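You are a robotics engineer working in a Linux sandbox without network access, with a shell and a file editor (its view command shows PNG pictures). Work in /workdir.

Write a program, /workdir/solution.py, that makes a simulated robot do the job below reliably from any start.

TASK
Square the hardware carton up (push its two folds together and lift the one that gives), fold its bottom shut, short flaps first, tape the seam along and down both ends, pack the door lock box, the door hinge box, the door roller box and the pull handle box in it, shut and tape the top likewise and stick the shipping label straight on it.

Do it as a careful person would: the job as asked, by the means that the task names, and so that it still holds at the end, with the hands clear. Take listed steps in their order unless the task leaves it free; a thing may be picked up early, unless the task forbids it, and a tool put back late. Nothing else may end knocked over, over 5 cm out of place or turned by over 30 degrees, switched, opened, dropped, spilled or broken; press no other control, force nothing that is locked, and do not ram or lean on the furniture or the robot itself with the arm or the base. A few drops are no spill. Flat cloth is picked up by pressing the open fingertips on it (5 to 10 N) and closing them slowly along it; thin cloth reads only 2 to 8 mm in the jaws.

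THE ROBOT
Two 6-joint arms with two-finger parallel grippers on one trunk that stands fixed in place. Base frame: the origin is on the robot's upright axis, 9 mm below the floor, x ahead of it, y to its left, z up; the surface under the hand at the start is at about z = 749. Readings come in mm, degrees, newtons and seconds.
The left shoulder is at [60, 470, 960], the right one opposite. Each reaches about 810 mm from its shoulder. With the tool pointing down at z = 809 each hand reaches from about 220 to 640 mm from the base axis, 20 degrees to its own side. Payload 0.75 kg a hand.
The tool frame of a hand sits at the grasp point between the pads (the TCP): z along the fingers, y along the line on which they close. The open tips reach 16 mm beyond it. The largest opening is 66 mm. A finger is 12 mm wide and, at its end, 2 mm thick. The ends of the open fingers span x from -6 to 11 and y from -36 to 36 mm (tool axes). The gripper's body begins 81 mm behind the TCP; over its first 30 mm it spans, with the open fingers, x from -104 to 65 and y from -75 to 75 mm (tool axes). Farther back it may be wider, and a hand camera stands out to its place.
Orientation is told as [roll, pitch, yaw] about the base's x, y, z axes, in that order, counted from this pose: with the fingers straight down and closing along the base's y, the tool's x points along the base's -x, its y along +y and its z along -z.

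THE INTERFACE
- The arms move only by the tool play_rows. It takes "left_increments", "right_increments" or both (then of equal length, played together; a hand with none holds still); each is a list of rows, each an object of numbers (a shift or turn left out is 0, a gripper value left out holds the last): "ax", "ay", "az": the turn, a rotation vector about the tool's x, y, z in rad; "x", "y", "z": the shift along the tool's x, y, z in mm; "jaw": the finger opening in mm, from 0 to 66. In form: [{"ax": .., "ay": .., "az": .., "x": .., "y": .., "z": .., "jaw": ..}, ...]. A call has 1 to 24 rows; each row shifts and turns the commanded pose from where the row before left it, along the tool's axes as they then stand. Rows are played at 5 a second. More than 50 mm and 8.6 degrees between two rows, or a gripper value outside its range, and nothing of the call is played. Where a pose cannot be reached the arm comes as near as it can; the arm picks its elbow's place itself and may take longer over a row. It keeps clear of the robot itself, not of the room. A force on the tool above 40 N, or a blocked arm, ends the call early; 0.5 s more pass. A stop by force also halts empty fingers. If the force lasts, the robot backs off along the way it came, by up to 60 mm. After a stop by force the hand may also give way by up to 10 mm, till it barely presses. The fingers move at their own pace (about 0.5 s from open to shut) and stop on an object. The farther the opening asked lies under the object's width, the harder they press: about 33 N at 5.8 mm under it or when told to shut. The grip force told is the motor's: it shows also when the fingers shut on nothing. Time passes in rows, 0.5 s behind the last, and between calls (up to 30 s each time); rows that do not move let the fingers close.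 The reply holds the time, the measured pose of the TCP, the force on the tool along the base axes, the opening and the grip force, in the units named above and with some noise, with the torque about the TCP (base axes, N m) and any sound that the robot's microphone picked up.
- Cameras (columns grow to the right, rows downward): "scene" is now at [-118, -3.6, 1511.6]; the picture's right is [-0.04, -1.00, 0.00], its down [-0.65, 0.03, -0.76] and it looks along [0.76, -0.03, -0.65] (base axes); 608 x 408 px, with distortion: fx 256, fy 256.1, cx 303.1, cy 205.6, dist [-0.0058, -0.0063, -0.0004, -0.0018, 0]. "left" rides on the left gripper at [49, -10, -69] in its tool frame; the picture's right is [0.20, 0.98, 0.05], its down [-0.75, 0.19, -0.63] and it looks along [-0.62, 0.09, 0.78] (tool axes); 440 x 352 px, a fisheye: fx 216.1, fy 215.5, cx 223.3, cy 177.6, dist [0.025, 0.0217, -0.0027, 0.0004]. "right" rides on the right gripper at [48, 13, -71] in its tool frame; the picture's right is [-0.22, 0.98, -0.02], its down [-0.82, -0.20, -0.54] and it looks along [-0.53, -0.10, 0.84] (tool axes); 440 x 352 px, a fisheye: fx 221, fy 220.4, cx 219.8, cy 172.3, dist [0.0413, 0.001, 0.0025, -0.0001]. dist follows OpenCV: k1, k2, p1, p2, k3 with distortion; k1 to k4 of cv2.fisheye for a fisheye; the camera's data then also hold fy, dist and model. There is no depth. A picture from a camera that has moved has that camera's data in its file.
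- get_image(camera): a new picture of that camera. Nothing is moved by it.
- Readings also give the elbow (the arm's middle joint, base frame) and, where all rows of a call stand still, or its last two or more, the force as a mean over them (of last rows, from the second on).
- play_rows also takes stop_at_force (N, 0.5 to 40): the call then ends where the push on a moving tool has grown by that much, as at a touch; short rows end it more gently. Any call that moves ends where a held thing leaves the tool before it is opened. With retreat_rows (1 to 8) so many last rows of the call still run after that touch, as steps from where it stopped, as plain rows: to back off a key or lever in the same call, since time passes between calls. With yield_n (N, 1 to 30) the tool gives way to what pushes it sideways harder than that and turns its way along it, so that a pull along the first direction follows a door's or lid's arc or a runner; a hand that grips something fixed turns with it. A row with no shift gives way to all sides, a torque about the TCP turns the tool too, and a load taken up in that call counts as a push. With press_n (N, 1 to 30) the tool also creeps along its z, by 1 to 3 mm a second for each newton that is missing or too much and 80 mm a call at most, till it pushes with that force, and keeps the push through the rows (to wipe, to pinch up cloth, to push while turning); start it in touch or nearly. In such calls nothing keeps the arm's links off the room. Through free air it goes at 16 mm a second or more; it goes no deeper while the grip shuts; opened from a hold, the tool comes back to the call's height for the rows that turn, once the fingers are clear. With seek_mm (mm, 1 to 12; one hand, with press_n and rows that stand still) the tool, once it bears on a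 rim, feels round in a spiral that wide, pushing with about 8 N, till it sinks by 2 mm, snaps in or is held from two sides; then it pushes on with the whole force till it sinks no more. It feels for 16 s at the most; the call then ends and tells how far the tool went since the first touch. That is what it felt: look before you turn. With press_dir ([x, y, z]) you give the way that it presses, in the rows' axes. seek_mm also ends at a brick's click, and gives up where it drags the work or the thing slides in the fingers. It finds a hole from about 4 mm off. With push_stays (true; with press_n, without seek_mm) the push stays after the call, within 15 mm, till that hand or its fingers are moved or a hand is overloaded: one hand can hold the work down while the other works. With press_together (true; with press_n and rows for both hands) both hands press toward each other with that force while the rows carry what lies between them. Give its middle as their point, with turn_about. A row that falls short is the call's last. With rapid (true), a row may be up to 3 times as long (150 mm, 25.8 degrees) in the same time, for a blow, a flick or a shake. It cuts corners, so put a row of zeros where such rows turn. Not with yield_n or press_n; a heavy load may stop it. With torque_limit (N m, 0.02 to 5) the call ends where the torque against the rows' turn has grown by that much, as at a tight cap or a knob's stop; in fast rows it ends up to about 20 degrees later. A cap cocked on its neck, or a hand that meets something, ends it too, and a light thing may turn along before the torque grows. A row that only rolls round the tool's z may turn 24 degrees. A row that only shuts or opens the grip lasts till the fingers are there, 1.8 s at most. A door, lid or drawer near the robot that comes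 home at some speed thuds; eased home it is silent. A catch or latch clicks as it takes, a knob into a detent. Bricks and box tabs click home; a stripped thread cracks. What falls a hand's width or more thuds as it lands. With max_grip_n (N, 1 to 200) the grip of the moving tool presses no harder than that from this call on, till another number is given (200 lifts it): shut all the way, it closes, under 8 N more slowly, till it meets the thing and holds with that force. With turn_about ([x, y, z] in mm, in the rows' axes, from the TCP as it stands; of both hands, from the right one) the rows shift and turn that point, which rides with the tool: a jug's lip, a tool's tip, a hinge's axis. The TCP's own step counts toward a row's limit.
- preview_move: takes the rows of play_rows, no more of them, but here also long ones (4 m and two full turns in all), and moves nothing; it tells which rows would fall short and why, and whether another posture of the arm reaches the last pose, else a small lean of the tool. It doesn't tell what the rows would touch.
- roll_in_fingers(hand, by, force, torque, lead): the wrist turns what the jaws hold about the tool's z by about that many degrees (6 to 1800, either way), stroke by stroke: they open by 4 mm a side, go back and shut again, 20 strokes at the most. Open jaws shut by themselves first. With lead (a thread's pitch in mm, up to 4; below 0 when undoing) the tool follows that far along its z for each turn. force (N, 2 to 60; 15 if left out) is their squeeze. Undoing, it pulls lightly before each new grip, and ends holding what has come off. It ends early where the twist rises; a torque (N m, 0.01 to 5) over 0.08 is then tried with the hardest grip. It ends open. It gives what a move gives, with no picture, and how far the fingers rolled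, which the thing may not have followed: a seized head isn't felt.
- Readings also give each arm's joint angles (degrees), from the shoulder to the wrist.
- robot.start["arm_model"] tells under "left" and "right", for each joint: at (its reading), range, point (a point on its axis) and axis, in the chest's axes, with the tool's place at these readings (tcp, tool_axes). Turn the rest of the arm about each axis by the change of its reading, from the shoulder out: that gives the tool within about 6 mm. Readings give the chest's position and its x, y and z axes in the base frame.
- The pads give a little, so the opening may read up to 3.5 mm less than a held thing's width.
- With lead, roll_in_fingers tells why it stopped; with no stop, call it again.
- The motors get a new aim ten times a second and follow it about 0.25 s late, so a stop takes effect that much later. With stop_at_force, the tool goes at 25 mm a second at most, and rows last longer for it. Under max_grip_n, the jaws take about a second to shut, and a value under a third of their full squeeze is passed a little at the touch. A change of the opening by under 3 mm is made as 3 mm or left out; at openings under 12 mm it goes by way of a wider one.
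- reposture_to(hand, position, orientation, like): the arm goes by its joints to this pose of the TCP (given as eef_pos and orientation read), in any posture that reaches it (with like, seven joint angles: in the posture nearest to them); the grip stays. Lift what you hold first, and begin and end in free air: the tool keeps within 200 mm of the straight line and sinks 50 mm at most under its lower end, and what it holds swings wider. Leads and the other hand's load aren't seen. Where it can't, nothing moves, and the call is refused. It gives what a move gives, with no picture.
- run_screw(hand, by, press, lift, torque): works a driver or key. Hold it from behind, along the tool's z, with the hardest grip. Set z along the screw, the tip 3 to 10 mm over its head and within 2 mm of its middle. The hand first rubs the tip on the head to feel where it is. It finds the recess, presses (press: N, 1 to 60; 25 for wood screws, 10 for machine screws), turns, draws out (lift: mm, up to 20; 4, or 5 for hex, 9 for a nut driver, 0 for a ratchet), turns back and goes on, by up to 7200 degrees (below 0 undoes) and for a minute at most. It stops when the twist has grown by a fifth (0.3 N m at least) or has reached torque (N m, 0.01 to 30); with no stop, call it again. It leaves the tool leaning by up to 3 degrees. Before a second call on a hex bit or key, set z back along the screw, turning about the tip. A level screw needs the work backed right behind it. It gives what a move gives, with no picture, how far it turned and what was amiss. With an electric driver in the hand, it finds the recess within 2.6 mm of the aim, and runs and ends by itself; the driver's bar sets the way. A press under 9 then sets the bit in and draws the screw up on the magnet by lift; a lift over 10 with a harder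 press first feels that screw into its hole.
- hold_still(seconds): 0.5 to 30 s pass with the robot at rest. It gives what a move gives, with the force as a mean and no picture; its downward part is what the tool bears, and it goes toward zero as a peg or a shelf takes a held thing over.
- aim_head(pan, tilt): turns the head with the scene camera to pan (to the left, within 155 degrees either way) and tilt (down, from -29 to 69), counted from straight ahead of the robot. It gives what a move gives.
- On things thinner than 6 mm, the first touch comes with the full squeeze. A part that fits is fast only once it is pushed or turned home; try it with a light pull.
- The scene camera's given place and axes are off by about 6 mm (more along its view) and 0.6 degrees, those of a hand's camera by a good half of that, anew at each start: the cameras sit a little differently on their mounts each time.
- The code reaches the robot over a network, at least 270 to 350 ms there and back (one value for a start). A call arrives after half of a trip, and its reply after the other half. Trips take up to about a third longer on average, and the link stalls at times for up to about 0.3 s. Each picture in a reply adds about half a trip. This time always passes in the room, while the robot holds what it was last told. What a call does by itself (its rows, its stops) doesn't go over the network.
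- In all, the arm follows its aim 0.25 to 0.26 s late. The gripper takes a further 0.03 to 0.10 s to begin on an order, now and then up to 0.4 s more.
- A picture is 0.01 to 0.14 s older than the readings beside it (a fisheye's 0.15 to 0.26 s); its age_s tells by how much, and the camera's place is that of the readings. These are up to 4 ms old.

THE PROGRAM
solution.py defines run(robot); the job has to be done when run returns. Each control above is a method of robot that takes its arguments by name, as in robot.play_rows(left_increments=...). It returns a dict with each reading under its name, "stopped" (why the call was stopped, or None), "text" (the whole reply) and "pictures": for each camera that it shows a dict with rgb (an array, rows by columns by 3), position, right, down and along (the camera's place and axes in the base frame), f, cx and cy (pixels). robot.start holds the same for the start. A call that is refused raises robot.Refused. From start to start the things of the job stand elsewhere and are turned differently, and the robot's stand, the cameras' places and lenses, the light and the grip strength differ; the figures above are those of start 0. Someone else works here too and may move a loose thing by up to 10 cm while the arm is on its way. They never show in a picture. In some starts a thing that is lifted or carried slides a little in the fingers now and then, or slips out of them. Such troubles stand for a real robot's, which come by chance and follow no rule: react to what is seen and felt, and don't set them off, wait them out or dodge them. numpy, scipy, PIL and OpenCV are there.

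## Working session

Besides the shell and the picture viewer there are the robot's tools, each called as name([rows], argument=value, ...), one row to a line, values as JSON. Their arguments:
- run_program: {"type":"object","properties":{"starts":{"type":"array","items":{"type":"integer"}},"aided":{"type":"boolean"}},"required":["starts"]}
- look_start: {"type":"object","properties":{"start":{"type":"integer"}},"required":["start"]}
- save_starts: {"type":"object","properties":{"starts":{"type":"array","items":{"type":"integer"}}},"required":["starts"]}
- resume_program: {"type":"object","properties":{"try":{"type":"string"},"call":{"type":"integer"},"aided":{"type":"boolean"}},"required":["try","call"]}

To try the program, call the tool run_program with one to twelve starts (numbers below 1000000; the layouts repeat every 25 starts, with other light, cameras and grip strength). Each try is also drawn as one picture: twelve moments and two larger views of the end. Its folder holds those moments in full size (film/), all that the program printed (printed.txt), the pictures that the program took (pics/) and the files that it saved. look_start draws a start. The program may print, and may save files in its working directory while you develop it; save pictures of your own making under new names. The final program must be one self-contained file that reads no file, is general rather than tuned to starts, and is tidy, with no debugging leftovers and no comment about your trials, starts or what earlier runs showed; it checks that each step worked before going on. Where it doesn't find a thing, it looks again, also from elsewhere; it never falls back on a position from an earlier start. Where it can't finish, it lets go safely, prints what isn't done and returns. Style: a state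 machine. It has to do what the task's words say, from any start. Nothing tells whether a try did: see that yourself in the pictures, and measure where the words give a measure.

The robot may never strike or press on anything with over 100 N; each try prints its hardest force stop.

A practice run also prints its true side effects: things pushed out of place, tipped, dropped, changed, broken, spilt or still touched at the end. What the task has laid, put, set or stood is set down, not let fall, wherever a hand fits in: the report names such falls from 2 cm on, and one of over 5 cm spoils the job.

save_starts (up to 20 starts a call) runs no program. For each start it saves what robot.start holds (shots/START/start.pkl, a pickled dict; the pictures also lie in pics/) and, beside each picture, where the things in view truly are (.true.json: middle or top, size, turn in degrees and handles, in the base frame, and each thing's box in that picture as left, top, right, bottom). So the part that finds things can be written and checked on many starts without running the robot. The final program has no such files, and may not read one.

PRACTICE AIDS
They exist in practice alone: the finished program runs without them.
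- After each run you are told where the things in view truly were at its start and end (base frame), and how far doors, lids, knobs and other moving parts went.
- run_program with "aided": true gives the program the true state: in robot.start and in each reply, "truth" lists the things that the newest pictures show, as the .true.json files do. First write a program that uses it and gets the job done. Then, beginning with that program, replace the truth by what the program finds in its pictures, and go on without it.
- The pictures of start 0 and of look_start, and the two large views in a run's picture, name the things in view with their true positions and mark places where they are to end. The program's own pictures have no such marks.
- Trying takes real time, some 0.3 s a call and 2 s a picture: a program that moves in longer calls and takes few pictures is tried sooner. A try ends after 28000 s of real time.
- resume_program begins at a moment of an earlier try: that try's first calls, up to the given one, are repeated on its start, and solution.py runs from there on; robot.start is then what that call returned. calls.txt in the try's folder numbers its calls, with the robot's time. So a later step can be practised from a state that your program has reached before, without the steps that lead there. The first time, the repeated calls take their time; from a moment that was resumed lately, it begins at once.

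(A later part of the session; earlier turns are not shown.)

```bash
cd /workdir && cat src/f_paths.py
```

```text
# ------------------------------------------------------------------------------------------------------- paths

SIDES = {LEFT: 1, RIGHT: -1}
EDGE, TAIL = (LENGTH + CARD) / 2, 50    # the ends of the seam, and the length of the tape on each end wall


def watching(point, heading, distance=340, pitch=40):
    """The aim from which a hand's camera sees a point just below the fingers."""
    R = pointing(heading, pitch + 15)
    return Aim(point - distance * pointing(heading, pitch)[:, 2] - R @ (49, 0, -70), R, OPEN)


def sliding(flat, goal, pitch):
    """Both hands press on the flat carton and take it along."""
    turn, paths = wrap(goal.yaw - flat.yaw), {}
    for hand, side in SIDES.items():
        R = pointing(-55 * side, pitch)
        points = [flat.p + (goal.p - flat.p) * t + 90 * level(90 * side + turn * (t - 0.5)) + 7 * UP for t in (0, 0.5, 1)]
        pull = 1.8 * unit(points[2] - points[0]) - 7 * UP
        paths[hand] = [tip_at(points[0] + 50 * UP, R), tip_at(points[0] + 8 * UP, R),
                       tip_at(points[0], R, force=-7 * UP, rows=3), tip_at(points[0], R, force=pull),
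                       *(tip_at(point, R, force=pull, speed=60) for point in points[1:]),
                       tip_at(points[2], R, force=-7 * UP, rows=2), tip_at(points[2] + 50 * UP, R, rows=3)]
    return paths


def squaring(flat, angle):
    """The left hand holds the lower layer at its edge; the right pushes the other fold toward it and lifts it.

    Returns the paths that take hold, that bend the creases to `angle`, and that let go.
    """
    front = Spot(flat.at(-WIDTH / 2, 0, 0), flat.yaw)

    def holding(y, z, force=0, **more):
        return tip_at(front.at(25, y, z), pointing(flat.yaw + 90, 45, 90), 0, -force * UP, **more)

    def lifting(a, radius=143, z=1.5, push=4, **more):
        R = pointing(np.interp(a, (70, 140), (flat.yaw + 180, 86)), np.interp(a, (25, 110), (65, 30)), 90)
        return pad_at(front.at(105 + radius * cos(a), 0, z + radius * sin(a)), R, UP, OPEN,
                      -push * max(0, cos(a)) * flat.x, **more)

    take = {LEFT: [holding(-145, 50), holding(-145, 6), holding(-114, 6, speed=40), holding(-114, 3, 12, rows=4)],
            RIGHT: [lifting(0, 175, 60, 0), lifting(0, 175, 8, 0), None, lifting(0, 172, 1, 0), lifting(0, 147, 1, speed=30)]}
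    bend = {RIGHT: [lifting(a, speed=90) for a in (5, 10, 20, *range(30, int(angle), 15), angle)]}
    leave = {RIGHT: [lifting(a, radius, push=0) for a, radius in ((120, 148), (105, 155), (90, 165), (75, 200), (60, 260))],
             LEFT: [None] * 4 + [holding(-150, 35)]}
    return take, bend, leave


def standing_up(tube, skew, goal, slant, swing):
    """The left hand pinches the upper bottom flap of the lying tube and stands it on its top flaps."""
    upper_wall = WIDTH / 2 * vec(-sin(skew), 0, cos(skew))
    grip = np.array([[-cos(slant), 0, sin(slant)], [sin(slant), 0, cos(slant)], [0, 1, 0]])

    def holding(t, back=0, jaw=0, lift=0, **more):
        R = about_z(tube.yaw + wrap(goal.yaw - tube.yaw) * t + swing * sin(180 * t)) @ about_x(-90 * t)
        p = tube.p + (goal.p - tube.p) * t
        p[2] = tube.p[2] + (upper_wall[2] + CARD / 2) * cos(90 * t) + OPEN_END * sin(90 * t) + lift
        return Aim(p + R @ (upper_wall + (-0.3 * slant, -107, 0) - back * grip[:, 2]), R @ grip, jaw, **more)

    take = [holding(0, 70, 40), holding(0, 0, 40, speed=60), holding(0, rows=4)]
    carry = [*(holding(t, lift=45 - 25 * t, speed=90) for t in np.linspace(0, 1, 8)), holding(1, speed=30)]
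    return take, carry, [holding(1, 0, 40, rows=3), holding(1, 60, 40, 30)]


def pinching_long_flaps(carton, skew, jaw=0, up=0, shear=0, **more):
    """Each hand has the upright long flap on its side between its fingers."""
    across = level(carton.yaw + 90 + skew)
    return {hand: tip_at(carton.at(-50 * side, 0, OPEN_END - 30 + up) + side * WIDTH / 2 * across,
                         pointing(carton.yaw + 90 - 90 * side, 80), jaw, -side * shear * carton.x, **more)
            for hand, side in SIDES.items()}


def truing(carton, skew, goal):
    """Sheared past square, the creases spring back to it. The carton is moved to the goal on the way."""
    past = float(np.clip(-0.8 * skew, -14, 14))
    return together([pinching_long_flaps(carton, skew, 50, 60), pinching_long_flaps(carton, skew, 50, speed=60),
                     pinching_long_flaps(carton, skew, rows=4), pinching_long_flaps(goal, past, 0, 4, past / 10, rows=8, speed=40),
                     pinching_long_flaps(goal, past, 0, 4, past / 10, rows=10), pinching_long_flaps(goal, 0, rows=5),
                     pinching_long_flaps(goal, 0, 50, rows=4), pinching_long_flaps(goal, 0, 50, 60)])


def on_short_flap(carton, hand, angle, force=0, out=0, up=0):
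    """The inner fingertip lies on the outside of the short flap on that hand's side, which is folded by `angle`."""
    side = SIDES[hand]
    inward = side * carton.x * cos(angle) - UP * sin(angle)
    radius, aside, steepest, leans = (38, 18, 88, (48, 22, 12, 8)) if hand == RIGHT else (46, 2, 62, (0, 0, 0, 0))
    point = carton.at(-side * (LENGTH / 2 + out - radius * sin(angle)), aside, SHORT_HINGE + radius * cos(angle) + up) - 3 * inward
    R = pointing(carton.yaw + 90 - 90 * side, np.interp(angle, (0, 110), (44, steepest)), 90)
    R = from_rotvec(np.interp(angle, (0, 60, 90, 130), leans) * carton.x) @ R
    jaw = np.interp(angle, (10, 60, 105, 135, 150), (0, OPEN, OPEN, 34, 22)) * (hand == RIGHT)
    return pad_at(point, R, -side * carton.x, jaw, force * (inward if angle < 90 else -UP))


def shutting_short_flap(carton, hand):
    """The paths that fold a short flap and that ease off, while the other hand backs the wall opposite.

    The left hand stays on its flap. The right one pinches its flap toward the wall, so that it stays down by itself.
    """
    other = OTHER[hand]
    on_flap = functools.partial(on_short_flap, carton, hand)
    above, beside, backing = (on_short_flap(carton, other, 0, 0, out, up) for out, up in ((26, 20), (14, -48), (0, -48)))
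    fold = [on_flap(0), *(on_flap(angle, 4 + angle / 40) for angle in range(15, 106, 15))]
    if hand == LEFT:
        fold, ease = [*fold[:-1], on_flap(100, 7)], [on_flap(95, 2)]
    else:
        fold += [on_flap(120, 6).but(jaw=OPEN), on_flap(135, 5).but(jaw=50), on_flap(148, 4).but(rows=3)]
        ease = [on_flap(135, 2), on_flap(115, 1), on_flap(90), on_flap(90, up=20), on_flap(0, out=-30, up=60)]
    inward = SIDES[other] * carton.x
    return ({hand: [on_flap(0, 0, 26, 20), on_flap(0, 0, 14), *fold],
             other: [above, beside.but(speed=100), *(backing.but(force=max(0, -aim.force @ inward) * inward) for aim in fold)]},
            {hand: ease, other: [None, None, beside, above] if hand == RIGHT else [beside, above]})


def facing(carton, hand):
    """The carton's frame as a hand meets it: y leads from the long wall on that hand's side to the other."""
    return carton.turned(180 * (hand == LEFT))


def over_long_flap(carton, hand, angle, force=0, up=0, beyond=16, push=(0, 0)):
    """The shut fingers lie across the edge of the long flap on that hand's side, their tips `beyond` it."""
    own = facing(carton, hand)
    edge = own.at(25, FLAP * sin(angle) - WIDTH / 2, SHUT_END + 1 + FLAP * cos(angle) + up)
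    heading, pitch = own.yaw + np.interp(angle, (45, 90), (115, 108)), np.interp(angle, (0, 50, 75, 90), (12, 22, 22, 21))
    return tip_at(edge + beyond * pointing(heading, pitch - 20)[:, 2], pointing(heading, pitch, -90 * SIDES[hand]), 0,
                  push[0] * own.x + push[1] * own.y - force * UP)


def shutting_long_flap(carton, hand, angle=0):
    """The path that folds a long flap half way, from the angle at which it stands, and the one that shuts it."""
    begin = [over_long_flap(carton, hand, 0, up=25, beyond=-25), over_long_flap(carton, hand, 0, up=12).but(speed=100),
             *(over_long_flap(carton, hand, fold, 7, push=(0, 1)) for fold in (3, 15, 30, 45))]
    if angle > 25:
        begin = [over_long_flap(carton, hand, 30, up=30), over_long_flap(carton, hand, 35, up=8), begin[-1]]
    return begin, [over_long_flap(carton, hand, fold, force) for fold, force in ((60, 6), (75, 6), (90, 12))]


def on_top(carton, hand, x, y, force=0, up=0, push=0, **more):
    """The shut fingers lie flat on the carton, from that hand's side, and push it along the seam."""
    own = facing(carton, hand)
    return tip_at(own.at(x, y, SHUT_END + 1 + up), pointing(own.yaw + 110, 21 if force > 8 else 24, -90 * SIDES[hand]), 0,
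                  push * own.x - force * UP, **more)


def rocking_off(aim, heel):
    """Pressed hard, a fingertip digs into the card. It comes free as the fingers rock back on a point `heel` behind it."""
    along = level(heading_of(aim.R[:, 2]))
    pivot, turn = aim.p + TIP * aim.R[:, 2] - heel * along, from_rotvec(math.degrees(6 / heel) * np.cross(along, UP))
    rocked = aim.but(p=pivot + turn @ (aim.p - pivot), R=turn @ aim.R, force=-5 * UP, rows=5)
    return [rocked, rocked.shifted(2 * UP, rows=2), rocked.shifted(20 * UP)]

class GunHold(namedtuple("GunHold", "p R")):
    """The pose of the gun in the tool frame."""

    def aim(self, roller, R, force=(0, 0, 0), **more):
        """The handle gives between the pads, so the hand turns further by as much."""
        tool = R @ self.R.T
        across = R[:, 1] @ (force + GUN_WEIGHT * (1 - GUN_MASS_CENTRE[0] / GUN_GRIP[0]) * UP)
        give = from_rotvec(np.clip(GUN_GIVE * across * abs(across), -6, 6) * R[:, 2])
        return Aim(roller - tool @ self.p, give @ tool, 0, np.r_[force, np.cross(tool @ self.p / 1000, force)], **more)

    def slipped(self, along, across, turn):
        """The hold after the handle has slid and turned between the pads."""
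        R = self.R @ about_y(turn)
        return GunHold(self.p + self.R @ (GUN_GRIP + (along, 0, across)) - R @ GUN_GRIP, R)

    def outline(self):
        return self.p + GUN_HEAD @ self.R.T


SWIVEL, GUN_GIVE = 40, 0.3      # degrees; degrees per squared newton across the roller
GUN_HOLD = GunHold(TIP * UP - about_z(180) @ about_y(SWIVEL - 180) @ GUN_GRIP, about_z(180) @ about_y(SWIVEL - 180))


def raising_gun(gun, steepness):
    """The handle is raised about the nose. It swivels between the pads, which then hold it over a greater length."""
    nose = vec(0, 0, -GUN_THICKNESS / 2)
    return [tip_at(gun.world(nose + about_y(steepness * t) @ (GUN_GRIP - nose) + ROLLER_RADIUS * sin(steepness * t) * UP),
                   pointing(gun.yaw, 90 + (steepness - SWIVEL) * t, 180)) for t in np.linspace(0, 1, 5)]


def rolling(carton, hold, x, drop, face, slope, force=0, away=0, lift=0, **more):
    """The roller bears on the seam's line at x, `drop` below the top: on the first wall (-90), the top or the last (90).

    The handle leads, `slope` off the upright. The soft arm drifts across the seam, which the aim makes up for.
    """
    way, aside = facing(carton, LEFT), np.interp(face, (-90, 0, 90), (3, 5, -1))
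    normal = way.x * sin(face) + UP * cos(face)
    R = np.c_[-way.x * sin(slope) - UP * cos(slope), -way.x * cos(slope) + UP * sin(slope), way.y]
    return hold.aim(way.at(x, aside, SHUT_END - drop) + (ROLLER_RADIUS + away) * normal, R, lift * UP - force * normal, **more)


class Taping(namedtuple("Taping", "carton hold")):
    """The legs of the gun's path: up the first wall, along the top and down the last wall."""

    def roll(self, *numbers, **more):
        return rolling(*self, *numbers, **more)

    def approach(self):
        return [self.roll(-EDGE, -50, -90, 20, away=25), self.roll(-EDGE, TAIL, -90, 8, away=20, speed=80)]

    def stick(self, force):
        return [self.roll(-EDGE, TAIL, -90, 6), self.roll(-EDGE, TAIL - 3, -90, 6, force, rows=3),
                self.roll(-EDGE, TAIL - 9, -90, 6, force, rows=2)]

    def climb(self, force):
        return [self.roll(-EDGE, 8, -90, 8, force, lift=2), self.roll(-EDGE, -12, -90, 12, 1, lift=3),
                self.roll(8 - EDGE, -4, 0, 15, lift=2, rows=3), self.roll(22 - EDGE, -2, 0, 15, rows=3)]

    def begin_top(self):
        return [self.roll(25 - EDGE, 0, 0, 15, 7, rows=2), self.roll(-55, 0, 0, 20, 9)]

    def cross_top(self):
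        """With the handle steep, the push goes along it and does not turn it between the pads."""
        return [self.roll(EDGE - 18, 0, 0, 20, 8, speed=40), self.roll(EDGE - 9, 0, 0, 20, 8, rows=3)]

    def leave_top(self):
        return [self.roll(EDGE - 9, -1, 0, 22, rows=2), self.roll(EDGE, -2, 15, 47, speed=80)]

    def clear_edge(self, away):
        return [self.roll(EDGE, 0, 70, 49, away=away, rows=2), self.roll(EDGE, 11, 90, 52, away=away, lift=-1, rows=3)]

    def descend(self, force):
        return [self.roll(EDGE, 11, 90, 52, force, rows=3), self.roll(EDGE, 33, 90, 54, force)]

    def cut(self, force):
        return [self.roll(EDGE, TAIL - 5, 90, 54, force, speed=30), self.roll(EDGE, TAIL, 90, 36, 2),
                self.roll(EDGE, TAIL, 90, 28, away=30), self.roll(EDGE, -30, 90, 0, away=40), self.roll(EDGE, -90, 90, -10, away=20)]

    def whole(self):
        return [*self.approach(), *self.stick(4), *self.climb(4), *self.begin_top(), *self.cross_top(), *self.leave_top(),
                *self.descend(4), *self.cut(4)]


def clasping(carton, force=0, out=0, roll=0, pitch=13, **more):
    """The fingertips of both hands bear on the long walls of the carton, which is turned over by `roll`."""
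    turn, aims = from_rotvec(roll * carton.y), {}
    for hand, twist, jaw in ((LEFT, 0, OPEN), (RIGHT, -90, 0)):
        own = facing(carton, hand)
        aims[hand] = tip_at(own.at(0, -(WIDTH + CARD) / 2 - out, 0) - 20 * turn @ UP,
                            turn @ pointing(own.yaw + 90, pitch * cos(roll), twist), jaw, force * own.y, **more)
    return aims


def shifting(carton, goal, weight):
    """The open fingers of both hands straddle opposite corners of the carton and slide it to the goal."""
    def straddling(hand, t, out=0, force=0, drag=0, **more):
        own = facing(carton.toward(goal, t), hand)
        inward = level(own.yaw + 135)
        return tip_at(own.at(EDGE, -(WIDTH + CARD) / 2, 20) + (22 - out) * inward, pointing(own.yaw + 135, 35), 48,
                      force * inward + drag, **more)

    paths = {}
    for hand in HANDS:
        at = functools.partial(straddling, hand)
        pull = 0.2 * weight * unit(at(1).p - at(0).p)
        paths[hand] = [at(0, 60), at(0, 12), at(0, speed=30), at(0, 0, 4, rows=3), at(0, 0, 4, pull, rows=2),
                       *(at(t, 0, 4, pull, speed=40, rows=2) for t in (0.5, 1, 1)), at(1, rows=3), at(1, 60)]
    return paths


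def turning_over(carton, goal):
    """The paths that clasp the carton, that turn it over and set it down at the goal, and that let go."""
    high = goal.raised(185 - SHUT_END)
    take = [clasping(carton, out=50), clasping(carton, out=12), clasping(carton, speed=30), clasping(carton, 4, rows=4)]
    turn = [clasping(carton.raised(30), 4), *(clasping(high, 4, roll=roll) for roll in range(0, 181, 20)),
            clasping(goal.raised(20), 4, roll=180), clasping(goal, 3, 0, 180, 20, speed=25)]
    return together(take), together(turn), together([clasping(goal, 0, 0, 180, 22, rows=4), clasping(goal, 0, 35, 180, 32)])


def at_long_flaps(carton, face, angle, force=0, away=0, up=0, **more):
    """Both long flaps are folded by `angle`. Shut fingers push on their outer face (1), or open ones hook the inner (-1)."""
    aims = {}
    for hand, side in SIDES.items():
        own = facing(carton, hand)
        push, along = face * (own.y * cos(angle) - UP * sin(angle)), own.y * sin(angle) + UP * cos(angle)
        pitch, jaw = (40, 0) if face > 0 else (72 + 0.8 * angle, 56)
        R = pointing(own.yaw + 90, pitch, -90 * side) @ about_y(20 * (hand == RIGHT))
        point = own.at(0, -WIDTH / 2, LONG_HINGE + up) + FLAP * along + 18 * (-along if face > 0 else R[:, 2])
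        aims[hand] = pad_at(point - (3 + away) * push, R, push, jaw, force * push, **more)
    return aims


def spreading(carton):
    """The paths that bend both long flaps outward, and that let go."""
    bend = [at_long_flaps(carton, -1, 0, away=22, up=60), at_long_flaps(carton, -1, 0, away=18, speed=80),
            *(at_long_flaps(carton, -1, -angle, min(5, angle / 5)) for angle in range(0, 51, 10))]
    leave = [at_long_flaps(carton, -1, -30), at_long_flaps(carton, -1, -18), at_long_flaps(carton, -1, -18, up=50)]
    return together(bend), together(leave)


def raising_long_flap(carton, hand):
    steps = [at_long_flaps(carton, 1, -35, away=25, up=40), at_long_flaps(carton, 1, -35, away=15, up=10),
             *(at_long_flaps(carton, 1, angle, force) for angle, force in ((-25, 0), (-10, 3), (9, 4))),
             at_long_flaps(carton, 1, 9, 4, rows=10), at_long_flaps(carton, 1, -5), at_long_flaps(carton, 1, -5, away=25, up=20)]
    return [step[hand] for step in steps]


def gripping(box, R, depth, jaw, back=0, **more):
    """The fingertips are `depth` below the top of the box, either side of it."""
    return tip_at(box.spot.at(0, 0, box.height - depth) - back * R[:, 2], R, jaw, **more)


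def lowering(carton, box, lateral, base, depth):
    """Takes a box down into the carton. The hand leans toward the middle to clear the flaps."""
    lean = math.copysign(6 if base else 14, lateral)
    tilt = from_rotvec(lean * carton.x)
    inner = math.copysign(box.width / 2, lateral)
    tips = (carton.at(STACK_X, lateral - inner, 2 * CARD - SHUT_END + base) + tilt @ (inner * carton.y + (box.height - depth) * UP))
    down = tip_at(tips, tilt @ pointing(carton.yaw, 90))
    return [tip_at(carton.at(STACK_X, 0, OPEN_END + 45), from_rotvec(-12 * carton.x) @ pointing(carton.yaw, 90)),
            tip_at(carton.at(STACK_X, lateral / 2, 85), from_rotvec(lean / 2 * carton.x) @ pointing(carton.yaw, 90)),
            down.shifted(45 * UP), down.shifted(10 * UP, speed=50), down]


def held_corners(box, depth):
    return [vec(x * box.length, y * box.width, TIP + box.height - depth) for x in (-0.5, 0.5) for y in (-0.5, 0.5)]


def together(steps):
    """Turns a list of steps, each with aims for some hands, into a path for each hand."""
    return {hand: [step.get(hand) for step in steps] for hand in HANDS if any(hand in step for step in steps)}


def joined(stages):
    """The paths of the first stage's hands through all the stages."""
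    return {hand: [aim for stage in stages for aim in stage.get(hand, []) if aim] for hand in stages[0]}


def all_work(place):
    """The paths of the work on the carton where it stands at this place, each with the points that the hand carries."""
    upright, upended, box = place.raised(SHUT_END), place.raised(OPEN_END), Block(place, *BOXES["door lock box"][1])
    work = [truing(upended, 0, upended), joined(turning_over(upended, upright)), joined(spreading(upright)),
            {hand: raising_long_flap(upright, hand) for hand in HANDS},
            *({LEFT: lowering(upright, box, lateral, 0, 0)} for lateral, _ in STACKS.values())]
    for carton in (upright, upended):
        work += [joined(shutting_short_flap(carton, hand)) for hand in HANDS]
        work += [{hand: sum(shutting_long_flap(carton, hand), []) for hand in HANDS}]
    return [*((paths, ()) for paths in work),
            *(({RIGHT: Taping(carton, GUN_HOLD).whole()}, GUN_HOLD.outline()) for carton in (upright, upended))]


class LabelGrip(namedtuple("LabelGrip", "slant tilt roll depth aside", defaults=(12, 0))):
    """One finger is over the label's near end and one under it. They point `slant` off its length, and `tilt` down."""

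    def at(self, label, angle=0, jaw=0, back=0, up=0, **more):
        """The label stands at `angle` on its far end."""
        free, heading = LABEL_LENGTH - self.depth, label.yaw + self.slant
        point = label.at(LABEL_LENGTH / 2 - free * cos(angle), self.aside, free * sin(angle) + up) - back * level(heading)
        return tip_at(point, from_rotvec(self.tilt * label.y) @ pointing(heading, 0, self.roll), jaw, **more)

    def outline(self, droop=0):
        """The label's corners in the tool frame."""
        corners = (LABEL_SHAPE + (LABEL_LENGTH / 2 - self.depth, -self.aside, 0)) @ about_y(droop).T
        return TIP * UP + corners @ pointing(self.slant, 0, self.roll)

    def showing(self, point):
        """The label hangs about a point, with its face toward the left hand's camera."""
        hanging = self._replace(tilt=65).at(Spot(point, 75))
        return {RIGHT: [hanging.but(p=point - hanging.R @ self.outline().mean(0))], LEFT: [watching(point, -85, 230, 35)]}

    def taking(self, label):
        return [self.at(label, 0, 26, 40, 50), self.at(label, 0, 26, 32), self.at(label, 0, 26, speed=40),
                self.at(label, 0, 26, rows=2), self.at(label, rows=4), self.at(label, 15, speed=40),
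                self.at(label, 30, speed=40), self.at(label, 30, up=60)]

    def laying(self, place):
        return [self.at(place, 35, up=50), *(self.at(place, angle, speed=35) for angle in (35, 18, 4))]

    def leaving(self, place):
        return [self.at(place, 4, 12, up=6, rows=4), self.at(place, 4, 12, 32, 6, speed=20), self.at(place, 4, 12, 40, 50)]


def label_place(carton):
    return Spot(carton.at(0, -30, SHUT_END + 1), carton.yaw)


def tacking(place):
    """A fingertip comes down on the label's far end."""
    return [tip_at(place.at(35, 0, up), pointing(place.yaw - 50, 45, -90), 0, -force * UP, rows=rows)
            for up, force, rows in ((40, 0, 1), (10, 0, 1), (0, 6, 4))]


def smoothing(carton, label):
    """The left hand holds the carton while the right wipes over the whole label, from where it is tacked."""
    def wiping(x, y, force=5, up=0):
        return on_top(carton, RIGHT, *carton.local(label.at(x, y, 0))[:2], force, up)

    strokes = [wiping(x * (-1) ** i, y) for i, y in enumerate((0, -15, -30, 15, 30)) for x in (50, -50)]
    return {LEFT: [on_top(carton, LEFT, 0, -50, up=50), on_top(carton, LEFT, 0, -50, 10, rows=4)],
            RIGHT: [wiping(35, 0, 0, 50), wiping(35, 0, 0, 10), wiping(35, 0), *strokes]}
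```

```bash
cd /workdir && sed -n 1,340p src/g_job.py
```

```text
# --------------------------------------------------------------------------------------------------------- job

CALIBRATION_POSTURES = (
    (0, -30, 120, -16, 60, 29), (-50, -14, 110, 3, 54, 14), (-58, 0, 120, 49, 48, -62), (-39, 19, 89, 2, 67, 71),
    (-25, 17, 85, 2, 58, 154), (-15, 27, 73, 0, 70, 65), (7, 18, 86, -41, 78, 97), (0, 0, 110, -4, 75, 22),
    (-29, 14, 74, 0, 87, -89), (-32, 4, 112, -20, 32, -118), (-35, 12, 110, -75, -35, -35), (-26, -7, 83, 0, 84, -36),
    (12, -25, 105, 0, 85, 12))
GRIP_DEPTH = 14                             # of the fingertips below the top of a box that is packed
BEST_PLACE = Spot(vec(360, -5, 0), -32)     # where both hands reach all round the carton most easily
FREE_AIR = 1040                             # above everything on the bench
MOST_VISITS, MOST_SETBACKS = 14, 4          # to one state, and in one state
# The state that follows a setback, where it is not the same state again.
AFTER_SETBACK = {"square": "inspect_carton", "stand_up": "inspect_carton", "fold_long_flaps": "fold_short_flaps",
                 "tape": "put_gun_back", "lay_label": "smooth_label"}
STEPS = ("square up the carton", "shut and tape the bottom", "pack the boxes", "shut and tape the top", "stick on the label")

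Grip = namedtuple("Grip", "name hand R depth")


class Job:
    """The state machine. Each state is a method that returns the next one, or raises a Setback."""

    def __init__(self, robot):
        self.body, self.scene = Body(robot), Scene()
        self.state = "calibrate"
        self.visits, self.setbacks = Counter(), Counter()
        self.steps_done, self.packed = 0, []
        self.work_place = self.gun_place = None
        self.flat_way = []                                      # the spots by which the flat carton gets to where it is squared
        self.bad_places = []                                    # where squaring has failed
        self.work_room = None                                   # points that the work on the carton passes through
        self.box_grip = self.hold = self.label_grip = None      # how a box, the tape gun or the label is held
        self.fallen = None                                      # the name of a box that has to be found again
        self.overbend, self.strip_is_whole = 135, False

    def run(self):
        while self.state:
            self.step()
        print("Not done: " + "; ".join(STEPS[self.steps_done:]) if self.steps_done < len(STEPS) else "The job is done.")

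    def step(self):
        state = self.state
        self.visits[state] += 1
        try:
            self.state = getattr(self, state)()
        except Setback as setback:
            print(f"Setback in {state}: {setback}")
            self.setbacks[state] += 1
            self.withdraw([RIGHT] if state == "take_gun" else HANDS)
            self.state = AFTER_SETBACK.get(state, state)
        if self.visits[state] > MOST_VISITS or self.setbacks[state] > MOST_SETBACKS:
            self.state = None if state == "finish" else "finish"

    # ---- helpers

    def travel(self, *stages, carried=(), skip=()):
        """Takes the hands of the first stage to its beginning, in postures that suit all the stages."""
        self.body.travel(joined(stages), self.scene.obstacles(*skip), carried)

    def rest(self, *hands):
        self.travel({hand: [Aim(vec(340, 440 * SIDES[hand], 1000), TOOL_DOWN)] for hand in hands})

    def withdraw(self, hands):
        """Lets go of the carton and backs away into free air. A box or the gun stays in the hand."""
        body = self.body
        for hand in hands:
            arm, pose = body.arms[hand], body.pose(hand)
            if arm.load or body.gap(hand) < 0.7:
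                back = pose.shifted(30 * UP)
            else:
                pose = pose.but(jaw=min(OPEN, body.gap(hand) + 30))
                back = pose.shifted(-40 * pose.R[:, 2])
            way = [pose.but(rows=3), back, back.shifted(50 * UP - 30 * pose.R[:, 2]), back.shifted(110 * UP + 60 * unit(arm.shoulder - pose.p))]
            for aim in way if arm.load or body.tip(hand)[2] < FREE_AIR else []:
                with contextlib.suppress(Setback):
                    body.move({hand: [aim]}, 80)
            with contextlib.suppress(Setback):
                body.anchor(hand)
            if arm.load and body.gap(hand) < 15:
                self.note_loss(hand, pose.p)

    def note_loss(self, hand, point):
        """What this hand held has slipped out of it at a point."""
        if self.box_grip:
            self.fallen, box = self.box_grip.name, self.scene.boxes[self.box_grip.name]
            self.scene.boxes[self.fallen] = box._replace(spot=self.scene.on_bench(Spot(point, box.spot.yaw)))
        self.body.arms[hand].load = self.box_grip = self.hold = None

    def locate(self, find, point, hands=HANDS, pitch=40):
        """Looks at a point from the head and the given hands, and again from elsewhere, till `find` succeeds."""
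        views = []
        for distance, steeper, aside in ((340, 0, 0), (380, 20, 15), (380, -5, -20)):
            self.travel({hand: [watching(point, heading_of(point - self.body.arms[hand].shoulder) + aside * SIDES[hand],
                                         distance, pitch + steeper)] for hand in hands})
            views += self.body.look(SCENE, *hands)
            with contextlib.suppress(Setback):
                return find(views)
        return find(views)

    def locate_carton(self, hands=HANDS):
        return self.locate(self.scene.find_carton, self.scene.carton.p, hands)

    def placed_carton(self, leeway=30, skew=9):
        """Finds the carton, and brings it to the work place and into square if it is further off than that."""
        scene = self.scene
        for attempt in range(4):
            carton = self.locate_carton()
            goal = self.work_place.raised(carton.p[2] - scene.bench)
            if carton.apart(goal) < leeway + 4 * attempt and abs(scene.skew) < skew + attempt:
                return carton
            if scene.upright or max(scene.flaps[1::2]) > 30:
                paths = shifting(carton, goal, CARTON_WEIGHT + BOX_WEIGHT * len(self.packed))
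            else:
                paths = truing(carton, scene.skew, goal)
            self.travel(paths)
            if not self.has_moved(scene.find_carton, carton):
                self.body.move(paths)
                scene.carton, scene.skew = goal, 0
        raise Setback("the carton does not stay square at its place")

    def has_moved(self, find, spot):
        """A last look before a touch: whether a thing is no longer where the move was planned for."""
        return find(self.body.look(SCENE, *HANDS)).apart(spot) > 25

    def margin(self, paths, blocks, carried=()):
        """How far paths keep from the joints' limits (degrees) and from obstacles (mm), whichever is less."""
        least = math.inf
        for hand, aims in joined([paths]).items():
            least = min(least, clearance(swept(aims, carried), blocks))
            if least > -20:
                least = min(least, self.body.arms[hand].best_ease(aims))
        return least

    def easiest(self, hand, paths):
        return first_good(paths, lambda aims: self.margin({hand: aims}, self.scene.fixtures()), 8)

    # ---- getting ready

    def calibrate(self):
        body, views = self.body, []
        aside = 4 * self.setbacks["calibrate"]
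        body.call("aim_head", pan=aside, tilt=45)
        for hand in HANDS:
            body.anchor(hand)
        for posture in CALIBRATION_POSTURES:
            body.swing({hand: body.between(hand, [vec(posture[0] + aside, *posture[1:]) * vec(side, 1, 1, side, 1, side)])
                        for hand, side in SIDES.items()}, dict.fromkeys(HANDS, 0))
            views += body.look(*HANDS)
        views += body.look(SCENE)
        if calibrate(views, body.arms, body.mounts) < 800:
            raise Setback("the pictures do not fit together")
        self.scene = Scene()
        self.scene.survey(views)
        return "plan_work_place"

    def plan_work_place(self):
        scene, fixed = self.scene, [*self.scene.fixtures(), self.scene.gun_block()]

        def margin(place):
            return min(self.margin(paths, fixed, carried) for paths, carried in all_work(place))

        places = [Spot(BEST_PLACE.p + (x, y, scene.bench), BEST_PLACE.yaw + turn)
                  for x in (-16, -8, 0, 10, 20) for y in (-15, 0, 15, 30) for turn in (-3, 0, 4, 8)]
        place = self.work_place = first_good(sorted(places, key=BEST_PLACE.raised(scene.bench).apart), margin, 10)
        points = np.vstack([swept(aims, carried) for paths, carried in all_work(place) for aims in paths.values()])
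        self.work_room = np.r_[points[points[:, 2] < scene.bench + 60], Block(place, 340, 300, 0).footprint()]
        return "plan_squaring"

    def flat_along(self, way):
        stops = [self.scene.flat, *way]
        return [flat_block(a.toward(b, t)) for a, b in zip(stops, stops[1:]) for t in np.linspace(0, 1, 2 + int(a.apart(b, 220) / 30))]

    def needed_room(self, way):
        """Points on the bench that the carton and the hands pass over."""
        goal = way[-1]
        blocks = [*self.flat_along(way)[1:], Block(Spot(goal.at(10, 0, 0), goal.yaw), 490, 270, 0),
                  Block(Spot(goal.at(-52, -160, 0), goal.yaw), 90, 130, 0)]
        return np.vstack([self.work_room, *(block.footprint() for block in blocks)])

    def in_the_way(self, way):
        room = self.needed_room(way)
        return [name for name, box in self.scene.boxes.items() if clearance(room, [box]) < 6]

    def plan_squaring(self):
        scene, flat, fixed = self.scene, self.scene.flat, [self.scene.gun_block(), *self.scene.fixtures()]

        def effort(goal):
            return (norm(goal.p - flat.p) / 2 + abs(wrap(goal.yaw - flat.yaw)) + abs(goal.p[1]) / 2 + 80 * len(self.in_the_way([goal]))
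                    + 200 * sum(goal.apart(place) < 25 for place in self.bad_places))

        def room(way):
            """The carton is to keep clear of each thing, or at least to come no nearer to it than it is."""
            gaps = np.array([[clearance(block.footprint(), [thing]) for thing in fixed[:-1]] for block in self.flat_along(way)])
            return min(gaps[-1].min() - 5, (gaps - np.minimum(gaps[0] - 2, 10)).min())

        def way_to(goal):
            detours = [vec(x, y, 0) for y in (30, 60, 90) for x in (0, -25, 25)]
            return first_good([[goal], *([Spot(flat.p + d, flat.yaw), Spot(goal.p + d, goal.yaw), goal] for d in detours)], room, 0)

        def margin(goal):
            least = self.margin(joined(squaring(goal, 140)[:2]), fixed)
            return least - 100 if least < -5 else min(least, 8) + 3 * min(0, room(way_to(goal)))

        goals = [Spot(vec(x, y, scene.bench), yaw) for x in range(420, 515, 10) for y in range(-60, 130, 15)
                 for yaw in range(-134, -85, 6)]
        self.flat_way = way_to(first_good(sorted(goals, key=effort), margin, 8))
        return "make_room"

    def make_room(self):
        """Moves the boxes that are in the way, or that the left hand could not take for packing."""
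        self.recover_box()
        boxes = self.scene.boxes
        names = self.in_the_way(self.flat_way) + [name for name in boxes if not self.packing_grip(name)]
        if not names:
            return "slide_flat"
        name = max(names, key=lambda other: boxes[other].spot.p[1])
        if self.take_box(self.plan_grip(name, HANDS, (0, 8, 16, 24, 30, 36), boxes[name].height * 0.55)[0]):
            self.park_box()
        return "make_room"

    # ---- boxes

    def plan_grip(self, name, hands, tilts, depth):
        """The grip for taking a box, as upright as reach and room allow, and its margin."""
        box, others = self.scene.boxes[name], self.scene.obstacles(name, "bench")
        grips = []
        for hand, tilt in itertools.product(hands, tilts):
            outward = heading_of(box.spot.p - self.body.arms[hand].shoulder)
            along = pointing(outward, 90 - tilt)[:, 2]
            for turn in (0, 180):
                across = level(outward + wrap(box.spot.yaw - outward, 180) + turn + 90)
                camera_side = unit(np.cross(across, along))
                grips.append(Grip(name, hand, np.c_[camera_side, np.cross(along, camera_side), along], depth))

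        def margin(grip):
            return self.margin({grip.hand: [gripping(box, grip.R, depth, box.width + 8, back) for back in (70, 0)]}, others)

        def awkwardness(grip):
            return norm(grip.R[2, :2]) + 2 * abs(grip.R[2, 1]) + 0.6 * (grip.hand == RIGHT)

        grip = first_good(sorted(grips, key=awkwardness), margin, 3)
        return grip, margin(grip)

    def packing_grip(self, name):
        grip, margin = self.plan_grip(name, [LEFT], [0], GRIP_DEPTH)
        return grip if margin >= 0 else None

    def see_box(self, name, hand):
        """Finds a box from where the hand is, or else by looking over the bench."""
        scene = self.scene
        try:
            return scene.find_box(name, self.body.look(SCENE, hand), scene.boxes[name].spot)
        except Setback:
            return self.locate(lambda views: scene.find_box(name, views), vec(430, 150, scene.bench), pitch=55)

    def recover_box(self):
        """After a setback: sets down a box that is still held, or finds one that has slipped."""
        if self.box_grip:
            self.park_box()
        if self.fallen:
            scene, point = self.scene, self.scene.boxes[self.fallen].spot.p
            if scene.upright and scene.carton_block().distance(point[None]) < 0:
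                self.packed.append(self.fallen)
            else:
                self.locate(lambda views: scene.find_box(self.fallen, views, Spot(point, 0)), point, [LEFT], pitch=55)
            self.fallen = None

    def take_box(self, grip):
        """Lifts a box off the bench. Returns False if that has to be planned anew, since things lie otherwise."""
        body, scene, (name, hand, R, depth) = self.body, self.scene, grip
        box = scene.boxes[name]
        jaw = min(OPEN, box.width + 16)
        self.travel({hand: [gripping(box, R, depth, OPEN, 70), gripping(box, R, depth, jaw)]})
        seen = self.see_box(name, hand)
        if seen.spot.apart(box.spot, 50) > 15:
            return False
        R = about_z(wrap(seen.spot.yaw - box.spot.yaw, 180)) @ R
        down = gripping(seen, R, depth, jaw, speed=60)
        body.move({hand: [gripping(seen, R, depth, jaw, 35), down, down.but(rows=2), down.but(jaw=0, rows=6)]}, max_grip_n=22)
        self.box_grip = Grip(name, hand, R, depth)
        body.arms[hand].load = Load(BOX_WEIGHT, TIP * UP, TIP * UP)
        body.move({hand: [down.shifted(25 * UP, jaw=0, speed=40), down.shifted(30 * UP - 40 * R[:, 2], jaw=0)]})
        self.check_box_grip()
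        return True

    def check_box_grip(self):
        name, hand, *_ = self.box_grip
        if abs(self.body.gap(hand) - self.scene.boxes[name].width) > 8:
            raise Setback(f"the {name} is not between the fingers")

    def park_box(self):
        """Sets the held box down where it is out of the way and easy for the left hand to take."""
        body, scene, (name, hand, R, depth) = self.body, self.scene, self.box_grip
        box, others = scene.boxes[name], scene.obstacles(name, "bench")
        room = self.work_room if scene.carton else self.needed_room(self.flat_way)
        # Between the pads the box keeps its tilt about the line on which they close, and no other.
        tilt = math.degrees(math.asin(R[2, 0]))

        def path(place):
            R = pointing(place.spot.yaw, 90 + tilt)
            down = gripping(place, R, depth + 1, 0, speed=40)
            return [gripping(place, R, depth - 70, 0), gripping(place, R, depth - 12, 0), down,
                    down.but(jaw=box.width + 8, rows=3), gripping(place, R, depth, box.width + 8, 70)]

        def cost(place):
            wide = place._replace(width=place.width + 30)
            gap = min(clearance(wide.footprint(), others), scene.inside_edge(place.spot.p) - 40)
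            return norm(place.spot.p[:2] - (420, 350)) / 8 - min(gap, 40) + 300 * (gap < 10) + 100 * (clearance(room, [wide]) < 14)

        places = sorted((box._replace(spot=Spot(vec(x, y, scene.bench), yaw)) for x in range(295, 580, 35)
                         for y in range(250, 566, 35) for yaw in (0, -45, -90, 45)), key=cost)
        if hand == RIGHT:
            places = [box._replace(spot=Spot(scene.flat.at(x, y, FLAT_HEIGHT), 55)) for x in (-120, -80, -40) for y in (-60, 0)]
        place = first_good(places, lambda place: self.margin({hand: path(place)}, others), 3)
        aims = path(place)
        self.travel({hand: aims}, carried=held_corners(box, depth), skip=[name])
        body.move({hand: aims[:2]})
        body.arms[hand].load = self.box_grip = None
        scene.boxes[name] = place
        body.move({hand: aims[2:]})
        self.see_box(name, hand)

    # ---- squaring up

    def slide_flat(self):
        scene, way, before = self.scene, self.flat_way, self.scene.flat
        flat = self.locate(scene.find_flat, before.p, pitch=55)
        if flat.apart(before) > 30:
            return "plan_squaring"
        while norm(way[0].p - flat.p) < 12 and abs(wrap(way[0].yaw - flat.yaw)) < 4:
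            if len(way) == 1:
                return "square"
            way.pop(0)
        stop = flat.toward(way[0], 35 / max(35, abs(wrap(way[0].yaw - flat.yaw))))
        paths = {hand: self.easiest(hand, (sliding(flat, stop, pitch)[hand] for pitch in (58, 68, 78, 48))) for hand in HANDS}
        self.travel(paths)
        if self.has_moved(scene.find_flat, flat):
            return "plan_squaring"
```

```bash
cd /workdir && sed -n 341,700p src/g_job.py
```

```text
        self.body.move(paths)
        scene.flat = stop
        return "slide_flat"

    def square(self):
        body, scene, flat = self.body, self.scene, self.scene.flat
        take, bend, leave = squaring(flat, self.overbend)
        self.travel(take, bend, leave)
        if not scene.tube and self.has_moved(scene.find_flat, flat):
            return "plan_squaring"
        scene.flat, scene.tube = flat, scene.on_bench(flat, -WIDTH / 2)
        body.move(take, 80)
        body.move(bend)
        body.wait(8)
        body.move(leave)
        return "stand_up"

    def stand_up(self):
        body, scene = self.body, self.scene
        tube, goal = self.locate(scene.find_tube, scene.tube.at(0, 0, WIDTH / 2)), self.work_place.raised(OPEN_END)
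        if scene.skew < -20:
            self.overbend = min(150, self.overbend + 8)
            scene.flat = scene.on_bench(tube, WIDTH / 2 * (1 + sin(scene.skew)))
            return "square"
        take, carry, leave = max((standing_up(tube, scene.skew, goal, slant, swing) for slant in (10, 20, 32) for swing in (-20, 0, 20)),
                                 key=lambda stages: self.margin({LEFT: sum(stages, [])}, scene.fixtures()))
        self.rest(RIGHT)
        self.travel({LEFT: take + carry})
        if self.has_moved(scene.find_tube, tube):
            return "stand_up"
        body.move({LEFT: take}, max_grip_n=200)
        if body.gap(LEFT) < 0.7:
            raise Setback("the flap is not between the fingers")
        body.move({LEFT: carry})
        body.move({LEFT: leave})
        scene.carton = goal
        return "true_up"

    def inspect_carton(self):
        """After a mishap: sees whether the carton is flat, lies open or stands."""
        scene = self.scene
        views, results = self.locate(list, scene.tube.at(0, 0, WIDTH / 2)), []
        for state, find in (("plan_squaring", Scene.find_flat), ("stand_up", Scene.find_tube), ("true_up", Scene.find_carton)):
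            for near in (scene.tube, self.work_place):
                guess = copy.copy(scene)
                guess.tube, guess.carton = (None if state == "plan_squaring" else near), (near if state == "true_up" else None)
                with contextlib.suppress(Setback):
                    find(guess, views)
                    results.append((guess, state))
        if not results:
            raise Setback("the carton is not to be seen")
        self.bad_places.append(scene.flat)
        self.scene, state = max(results, key=lambda result: result[0].agreement)
        return state

    def true_up(self):
        self.placed_carton(18, 5)
        self.steps_done = 1
        return "fold_short_flaps"

    # ---- shutting and taping

    def fold_short_flaps(self):
        body, scene, carton = self.body, self.scene, self.placed_carton()
        if max(scene.flaps[1::2]) > 30:
            return "fold_long_flaps"
        hand = RIGHT if scene.flaps[2] < 45 else LEFT
        self.travel(*shutting_short_flap(carton, hand))
        if self.has_moved(scene.find_carton, carton):
            return "fold_short_flaps"
        fold, ease = shutting_short_flap(scene.carton, hand)
        scene.flaps[1 - SIDES[hand]] = 85
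        body.move(fold, 50)
        body.wait(8 if hand == RIGHT else 1)
        body.move(ease, 80)
        return "fold_short_flaps" if hand == RIGHT else "fold_long_flaps"

    def begin_long_flap(self, hand):
        """Folds a long flap half way. Returns the carton, and the path that shuts the flap."""
        carton = self.locate_carton([hand])
        number = 2 + SIDES[hand]
        angle = self.scene.flaps[number]
        if angle < -10:
            path = {hand: raising_long_flap(carton, hand)}
            self.travel(path)
            self.body.move(path, 50)
        begin, rest = shutting_long_flap(carton, hand, angle)
        self.travel({hand: begin + rest})
        self.scene.flaps[number] = 90
        self.body.move({hand: begin}, 40)
        return carton, rest

    def fold_long_flaps(self):
        """The right hand holds its flap down till the left one lies across both."""
        body = self.body
        first, rest = self.begin_long_flap(RIGHT)
        off_short_flap = body.aim(LEFT).shifted(120 * UP - 70 * first.x, speed=120) if body.tip(LEFT)[2] < first.p[2] + 80 else None
        body.move({LEFT: [off_short_flap], RIGHT: [rest[0] if off_short_flap is None else None, *rest]}, 40)
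        body.move({RIGHT: [over_long_flap(first, RIGHT, 75), over_long_flap(first, RIGHT, 55),
                           over_long_flap(first, RIGHT, 48, up=12), on_top(first, RIGHT, 25, -30, up=60),
                           on_top(first, RIGHT, 25, -27, 5), on_top(first, RIGHT, 25, -27, 12, rows=3)]}, 60)
        carton, rest = self.begin_long_flap(LEFT)
        body.move({LEFT: rest}, 40)
        body.move({LEFT: [over_long_flap(carton, LEFT, 90, 14)],
                   RIGHT: [*rocking_off(body.aim(RIGHT), 55), on_top(first, RIGHT, 45, -80, up=70, speed=150)]}, 40)
        self.locate_carton([RIGHT])
        if body.tip(LEFT)[2] - carton.p[2] > SHUT_END + 12:
            raise Setback("the flaps are not shut")
        self.scene.flaps = [90] * 4
        return "take_gun"

    def gun_path(self, gun):
        grip = Spot(gun.world(GUN_GRIP), gun.yaw)
        paths = (raising_gun(Spot(grip.turned(turn).world(-GUN_GRIP), gun.yaw + turn), steepness)
                 for turn in (0, 5, -5, 10, -10) for steepness in (50, SWIVEL))
        return first_good(paths, lambda aims: self.margin({RIGHT: [*aims, aims[-1].shifted(40 * UP)]}, self.scene.fixtures()), 2)

    def take_gun(self):
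        body, scene, gun = self.body, self.scene, self.scene.gun
        if self.hold:
            return "tape"
        path = self.gun_path(gun)
        self.travel({RIGHT: [path[0].shifted(100 * UP, jaw=OPEN), *path]})
        try:
            scene.find_gun(body.look(SCENE, RIGHT), gun)
        except Setback:
            self.locate(scene.find_gun, vec(430, -300, scene.bench), [RIGHT], pitch=55)
        if scene.gun.apart(gun) > 20:
            return "take_gun"
        grip, *rise = self.gun_path(scene.gun)
        self.travel({RIGHT: [grip.shifted(80 * UP, jaw=50), grip, *rise]})
        body.move({RIGHT: [grip.shifted(40 * UP, jaw=50), grip.but(jaw=50, speed=60), grip.but(rows=7)]}, max_grip_n=10)
        if not 17 < body.gap(RIGHT) < 28:
            body.move({RIGHT: [grip.but(jaw=OPEN, rows=3)]})
            raise Setback("the tape gun's handle is not between the fingers")
        self.gun_place = self.gun_place or scene.gun
        body.move({RIGHT: rise}, 70)
        body.move({RIGHT: [rise[-1].but(rows=3)]}, max_grip_n=200)
        self.hold = GUN_HOLD
        body.arms[RIGHT].load = Load(GUN_WEIGHT, self.hold.p + self.hold.R @ GUN_MASS_CENTRE, self.hold.p)
        body.move({RIGHT: [rise[-1].shifted(40 * UP)]}, 70)
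        return "tape"

    def pays_out(self, paths):
        """Makes a move with the gun, and tells whether tape was heard to come off the roll."""
        before = self.body.sounds["rip"]
        self.body.move(paths, 30)
        return self.body.sounds["rip"] > before

    def tape(self):
        """The left hand holds the flaps shut till the tape does, and then steadies the carton."""
        body, scene, carton, pressing = self.body, self.scene, self.scene.carton, self.body.aim(LEFT)
        self.strip_is_whole = False
        self.travel({RIGHT: Taping(carton, self.hold).whole()}, carried=self.hold.outline(), skip=["gun"])
        self.hold = scene.find_hold(body.look(SCENE, RIGHT), body.pose(RIGHT), self.hold)
        legs = Taping(carton, self.hold)
        body.move({RIGHT: legs.approach()})
        for force in (4, 5, 6):
            if self.pays_out({RIGHT: legs.stick(force), LEFT: [None, pressing.but(force=2.5 * carton.x - 14 * UP)]}):
                break
        snaps = body.sounds["snap"]
        body.move({RIGHT: legs.climb(force), LEFT: [None, pressing.but(force=-14 * UP)]}, 30)
        body.move({RIGHT: legs.begin_top()}, 30)
        body.move({LEFT: [*rocking_off(pressing, 70), on_top(carton, LEFT, 0, -55, up=20), on_top(carton, LEFT, 0, -55, 12, rows=4)]}, 60)
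        body.move({RIGHT: legs.cross_top(), LEFT: [None, on_top(carton, LEFT, 0, -55, 14, push=2)]}, 30)
        legs = Taping(carton.raised(body.above_aim(RIGHT)), self.hold)
        body.move({RIGHT: legs.leave_top()}, 30)
        for away in (4, 9, 15):
            body.move({RIGHT: legs.clear_edge(away)}, 30)
            if body.above_aim(RIGHT) < 6:
                break
        for force in (3.5, 4.5, 6):
            if self.pays_out({RIGHT: legs.descend(force)}):
                break
        self.strip_is_whole = body.sounds["snap"] == snaps
        body.move({RIGHT: legs.cut(force)}, 70)
        body.move({LEFT: [*rocking_off(body.aim(LEFT), 25), on_top(carton, LEFT, 0, -70, up=60)]}, 80)
        return "put_gun_back"

    def put_gun_back(self):
        body, scene = self.body, self.scene
        if self.hold:
            top, *sink = self.gun_path(self.gun_place)[::-1]
            self.travel({RIGHT: [top.shifted(40 * UP), top, *sink]}, carried=self.hold.outline(), skip=["gun"])
            body.move({RIGHT: [top.shifted(15 * UP), top.but(speed=30)]})
            body.arms[RIGHT].load = self.hold = None
            body.move({RIGHT: [top.but(rows=3), *sink]}, 70, max_grip_n=10)
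            body.move({RIGHT: [sink[-1].but(jaw=50, rows=4), sink[-1].shifted(100 * UP, jaw=OPEN)]}, max_grip_n=200)
            scene.find_gun(body.look(SCENE, RIGHT), self.gun_place)
        return "check_tape"

    def check_tape(self):
        scene, carton = self.scene, self.scene.carton
        self.travel({hand: self.easiest(hand, ([watching(carton.at(-100 * SIDES[hand], 0, 30), carton.yaw + heading, 260, pitch)]
                                               for pitch in (32, 42) for heading in headings))
                     for hand, headings in ((LEFT, (-20, -35)), (RIGHT, (130, 122)))})
        views = self.body.look(SCENE, *HANDS)
        scene.find_carton(views)
        if min(scene.tape_cover(views)) < 0.6 or not self.strip_is_whole:
            print("No one strip covers the seam and both ends; taping again.")
            self.setbacks["check_tape"] += 2
            return "fold_long_flaps"
        self.steps_done += 1
        return "take_label" if self.packed else "turn_over"

    # ---- packing

    def turn_over(self):
        body, scene = self.body, self.scene
        carton, goal = self.placed_carton(45), self.work_place.raised(SHUT_END)
        take, turn, leave = turning_over(carton, goal)
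        self.travel(take, turn, leave)
        if self.has_moved(scene.find_carton, carton):
            return "turn_over"
        body.move(take)
        body.move(turn, 70)
        scene.carton, scene.upright, scene.flaps = goal, True, [0] * 4
        body.move(leave, 60)
        return "spread_flaps"

    def spread_flaps(self):
        """The hand is as wide as the carton, so the long flaps are bent outward."""
        scene, carton = self.scene, self.placed_carton()
        if max(scene.flaps[1::2]) < -17:
            self.travel({RIGHT: [watching(carton.p, 85, 440, 35)]})
            return "pack"
        bend, leave = spreading(carton)
        self.travel(bend, leave)
        if not self.has_moved(scene.find_carton, carton):
            self.body.move(bend, 50)
            self.body.wait(4)
            self.body.move(leave, 60)
            scene.flaps[1::2] = -25, -25
        return "spread_flaps"

    def pack(self):
        body, scene = self.body, self.scene
        self.recover_box()
        if len(self.packed) == len(STACKS):
            self.steps_done += 1
            return "fold_short_flaps"
        name = next(name for name in STACKS if name not in self.packed)
        grip = self.packing_grip(name)
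        if not grip:
            if self.take_box(self.plan_grip(name, [LEFT], (8, 16, 24, 30, 36), scene.boxes[name].height * 0.55)[0]):
                self.park_box()
        elif self.take_box(grip):
            box, (lateral, below) = scene.boxes[name], STACKS[name]
            base = scene.boxes[below].height if below else 0
            self.travel({LEFT: lowering(scene.carton, box, lateral, base, GRIP_DEPTH)}, carried=held_corners(box, GRIP_DEPTH), skip=[name])
            *path, down = lowering(scene.find_carton(body.look(SCENE, RIGHT)), box, lateral, base, GRIP_DEPTH)
            body.move({LEFT: path}, 90)
            body.arms[LEFT].load = None
            body.move({LEFT: [down.but(rows=4)]})
            self.check_box_grip()
            if body.above_aim(LEFT) > 15:
                raise Setback(f"the {name} does not go down into the carton")
            self.packed.append(name)
            self.box_grip, jaw = None, min(OPEN, body.gap(LEFT) + 9)
            scene.boxes[name] = box._replace(spot=scene.on_bench(scene.carton, STACK_X, lateral))
            body.move({LEFT: [down.but(jaw=jaw, rows=4), down.shifted(-30 * down.R[:, 2], jaw=jaw, speed=50),
                              *(aim.but(jaw=jaw) for aim in path[1::-1])]})
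        return "pack"

    # ---- the label

    def take_label(self):
        body, scene = self.body, self.scene
        place, label = label_place(self.placed_carton()), scene.label
        blocks = [block for block in scene.obstacles("carton", *self.packed) if block.distance(label.p[None]) > 5]
        grips = [LabelGrip(slant, tilt, roll) for tilt in (22, 30, 38, 46) for slant in (35, 50, 20, 65) for roll in (90, -90)]
        grip = self.label_grip = first_good(grips, lambda grip: min(
            self.margin({RIGHT: path}, blocks) for path in (grip.taking(label), grip.laying(place) + grip.leaving(place))), 8)
        self.travel({RIGHT: grip.taking(label)})
        if scene.find_label(body.look(SCENE, RIGHT)).apart(label) > 15:
            return "take_label"
        body.move({RIGHT: grip.taking(label)})
        return "aim_label"

    def aim_label(self):
        """Sees how the label sits between the fingers, and takes it over its place."""
        body, scene, grip = self.body, self.scene, self.label_grip
        for hand, aims in grip.showing(scene.carton.at(0, 0, SHUT_END + 100)).items():
            self.travel({hand: aims}, carried=grip.outline() if hand == RIGHT else ())
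        views, tool = body.look(SCENE, *HANDS), body.pose(RIGHT)
        grip = self.label_grip = scene.find_held_label(views[:2], tool, grip)
        if scene.shows_label(views[:1], scene.label.world(LABEL_SHAPE)) or not scene.shows_label(views[1:2], tool.p + grip.outline() @ tool.R.T):
            print("The label has not come off the feeder.")
            return "take_label"
        place = label_place(scene.find_carton(views))
        self.travel({LEFT: [on_top(scene.carton, LEFT, 0, -90, up=90), *tacking(place)]})
        self.travel({RIGHT: grip.laying(place) + grip.leaving(place)}, carried=grip.outline(12))
        return "lay_label"

    def lay_label(self):
        """The far end goes down first, and the left hand tacks it before the right one lets go."""
        body, grip, place = self.body, self.label_grip, label_place(self.scene.carton)
        body.move({RIGHT: grip.laying(place)}, 30)
        body.move({LEFT: tacking(place)}, 60)
        for aim in grip.leaving(place):
            body.move({RIGHT: [aim]})
        body.move({LEFT: tacking(place)[1::-1]}, 60)
        return "smooth_label"

    def smooth_label(self):
        body, scene = self.body, self.scene

        def find(views):
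            return scene.find_stuck_label(views, label_place(scene.find_carton(views)))

        paths = smoothing(scene.carton, self.locate(find, scene.carton.p, pitch=55))
        self.travel(paths)
        body.move(paths, 50)
        body.move({hand: [*rocking_off(body.aim(hand), 40), body.aim(hand).shifted(60 * UP)] for hand in HANDS}, 60)
        askew = abs(wrap(self.locate(find, scene.carton.p, pitch=55).yaw - scene.carton.yaw, 180))
        print(f"The label is {askew:.1f} degrees off the seam's line.")
        self.steps_done += askew < 6
        return "finish"

    def finish(self):
        if self.box_grip:
            self.park_box()
        self.put_gun_back()
        self.rest(*HANDS)


def run(robot):
    Job(robot).run()
```

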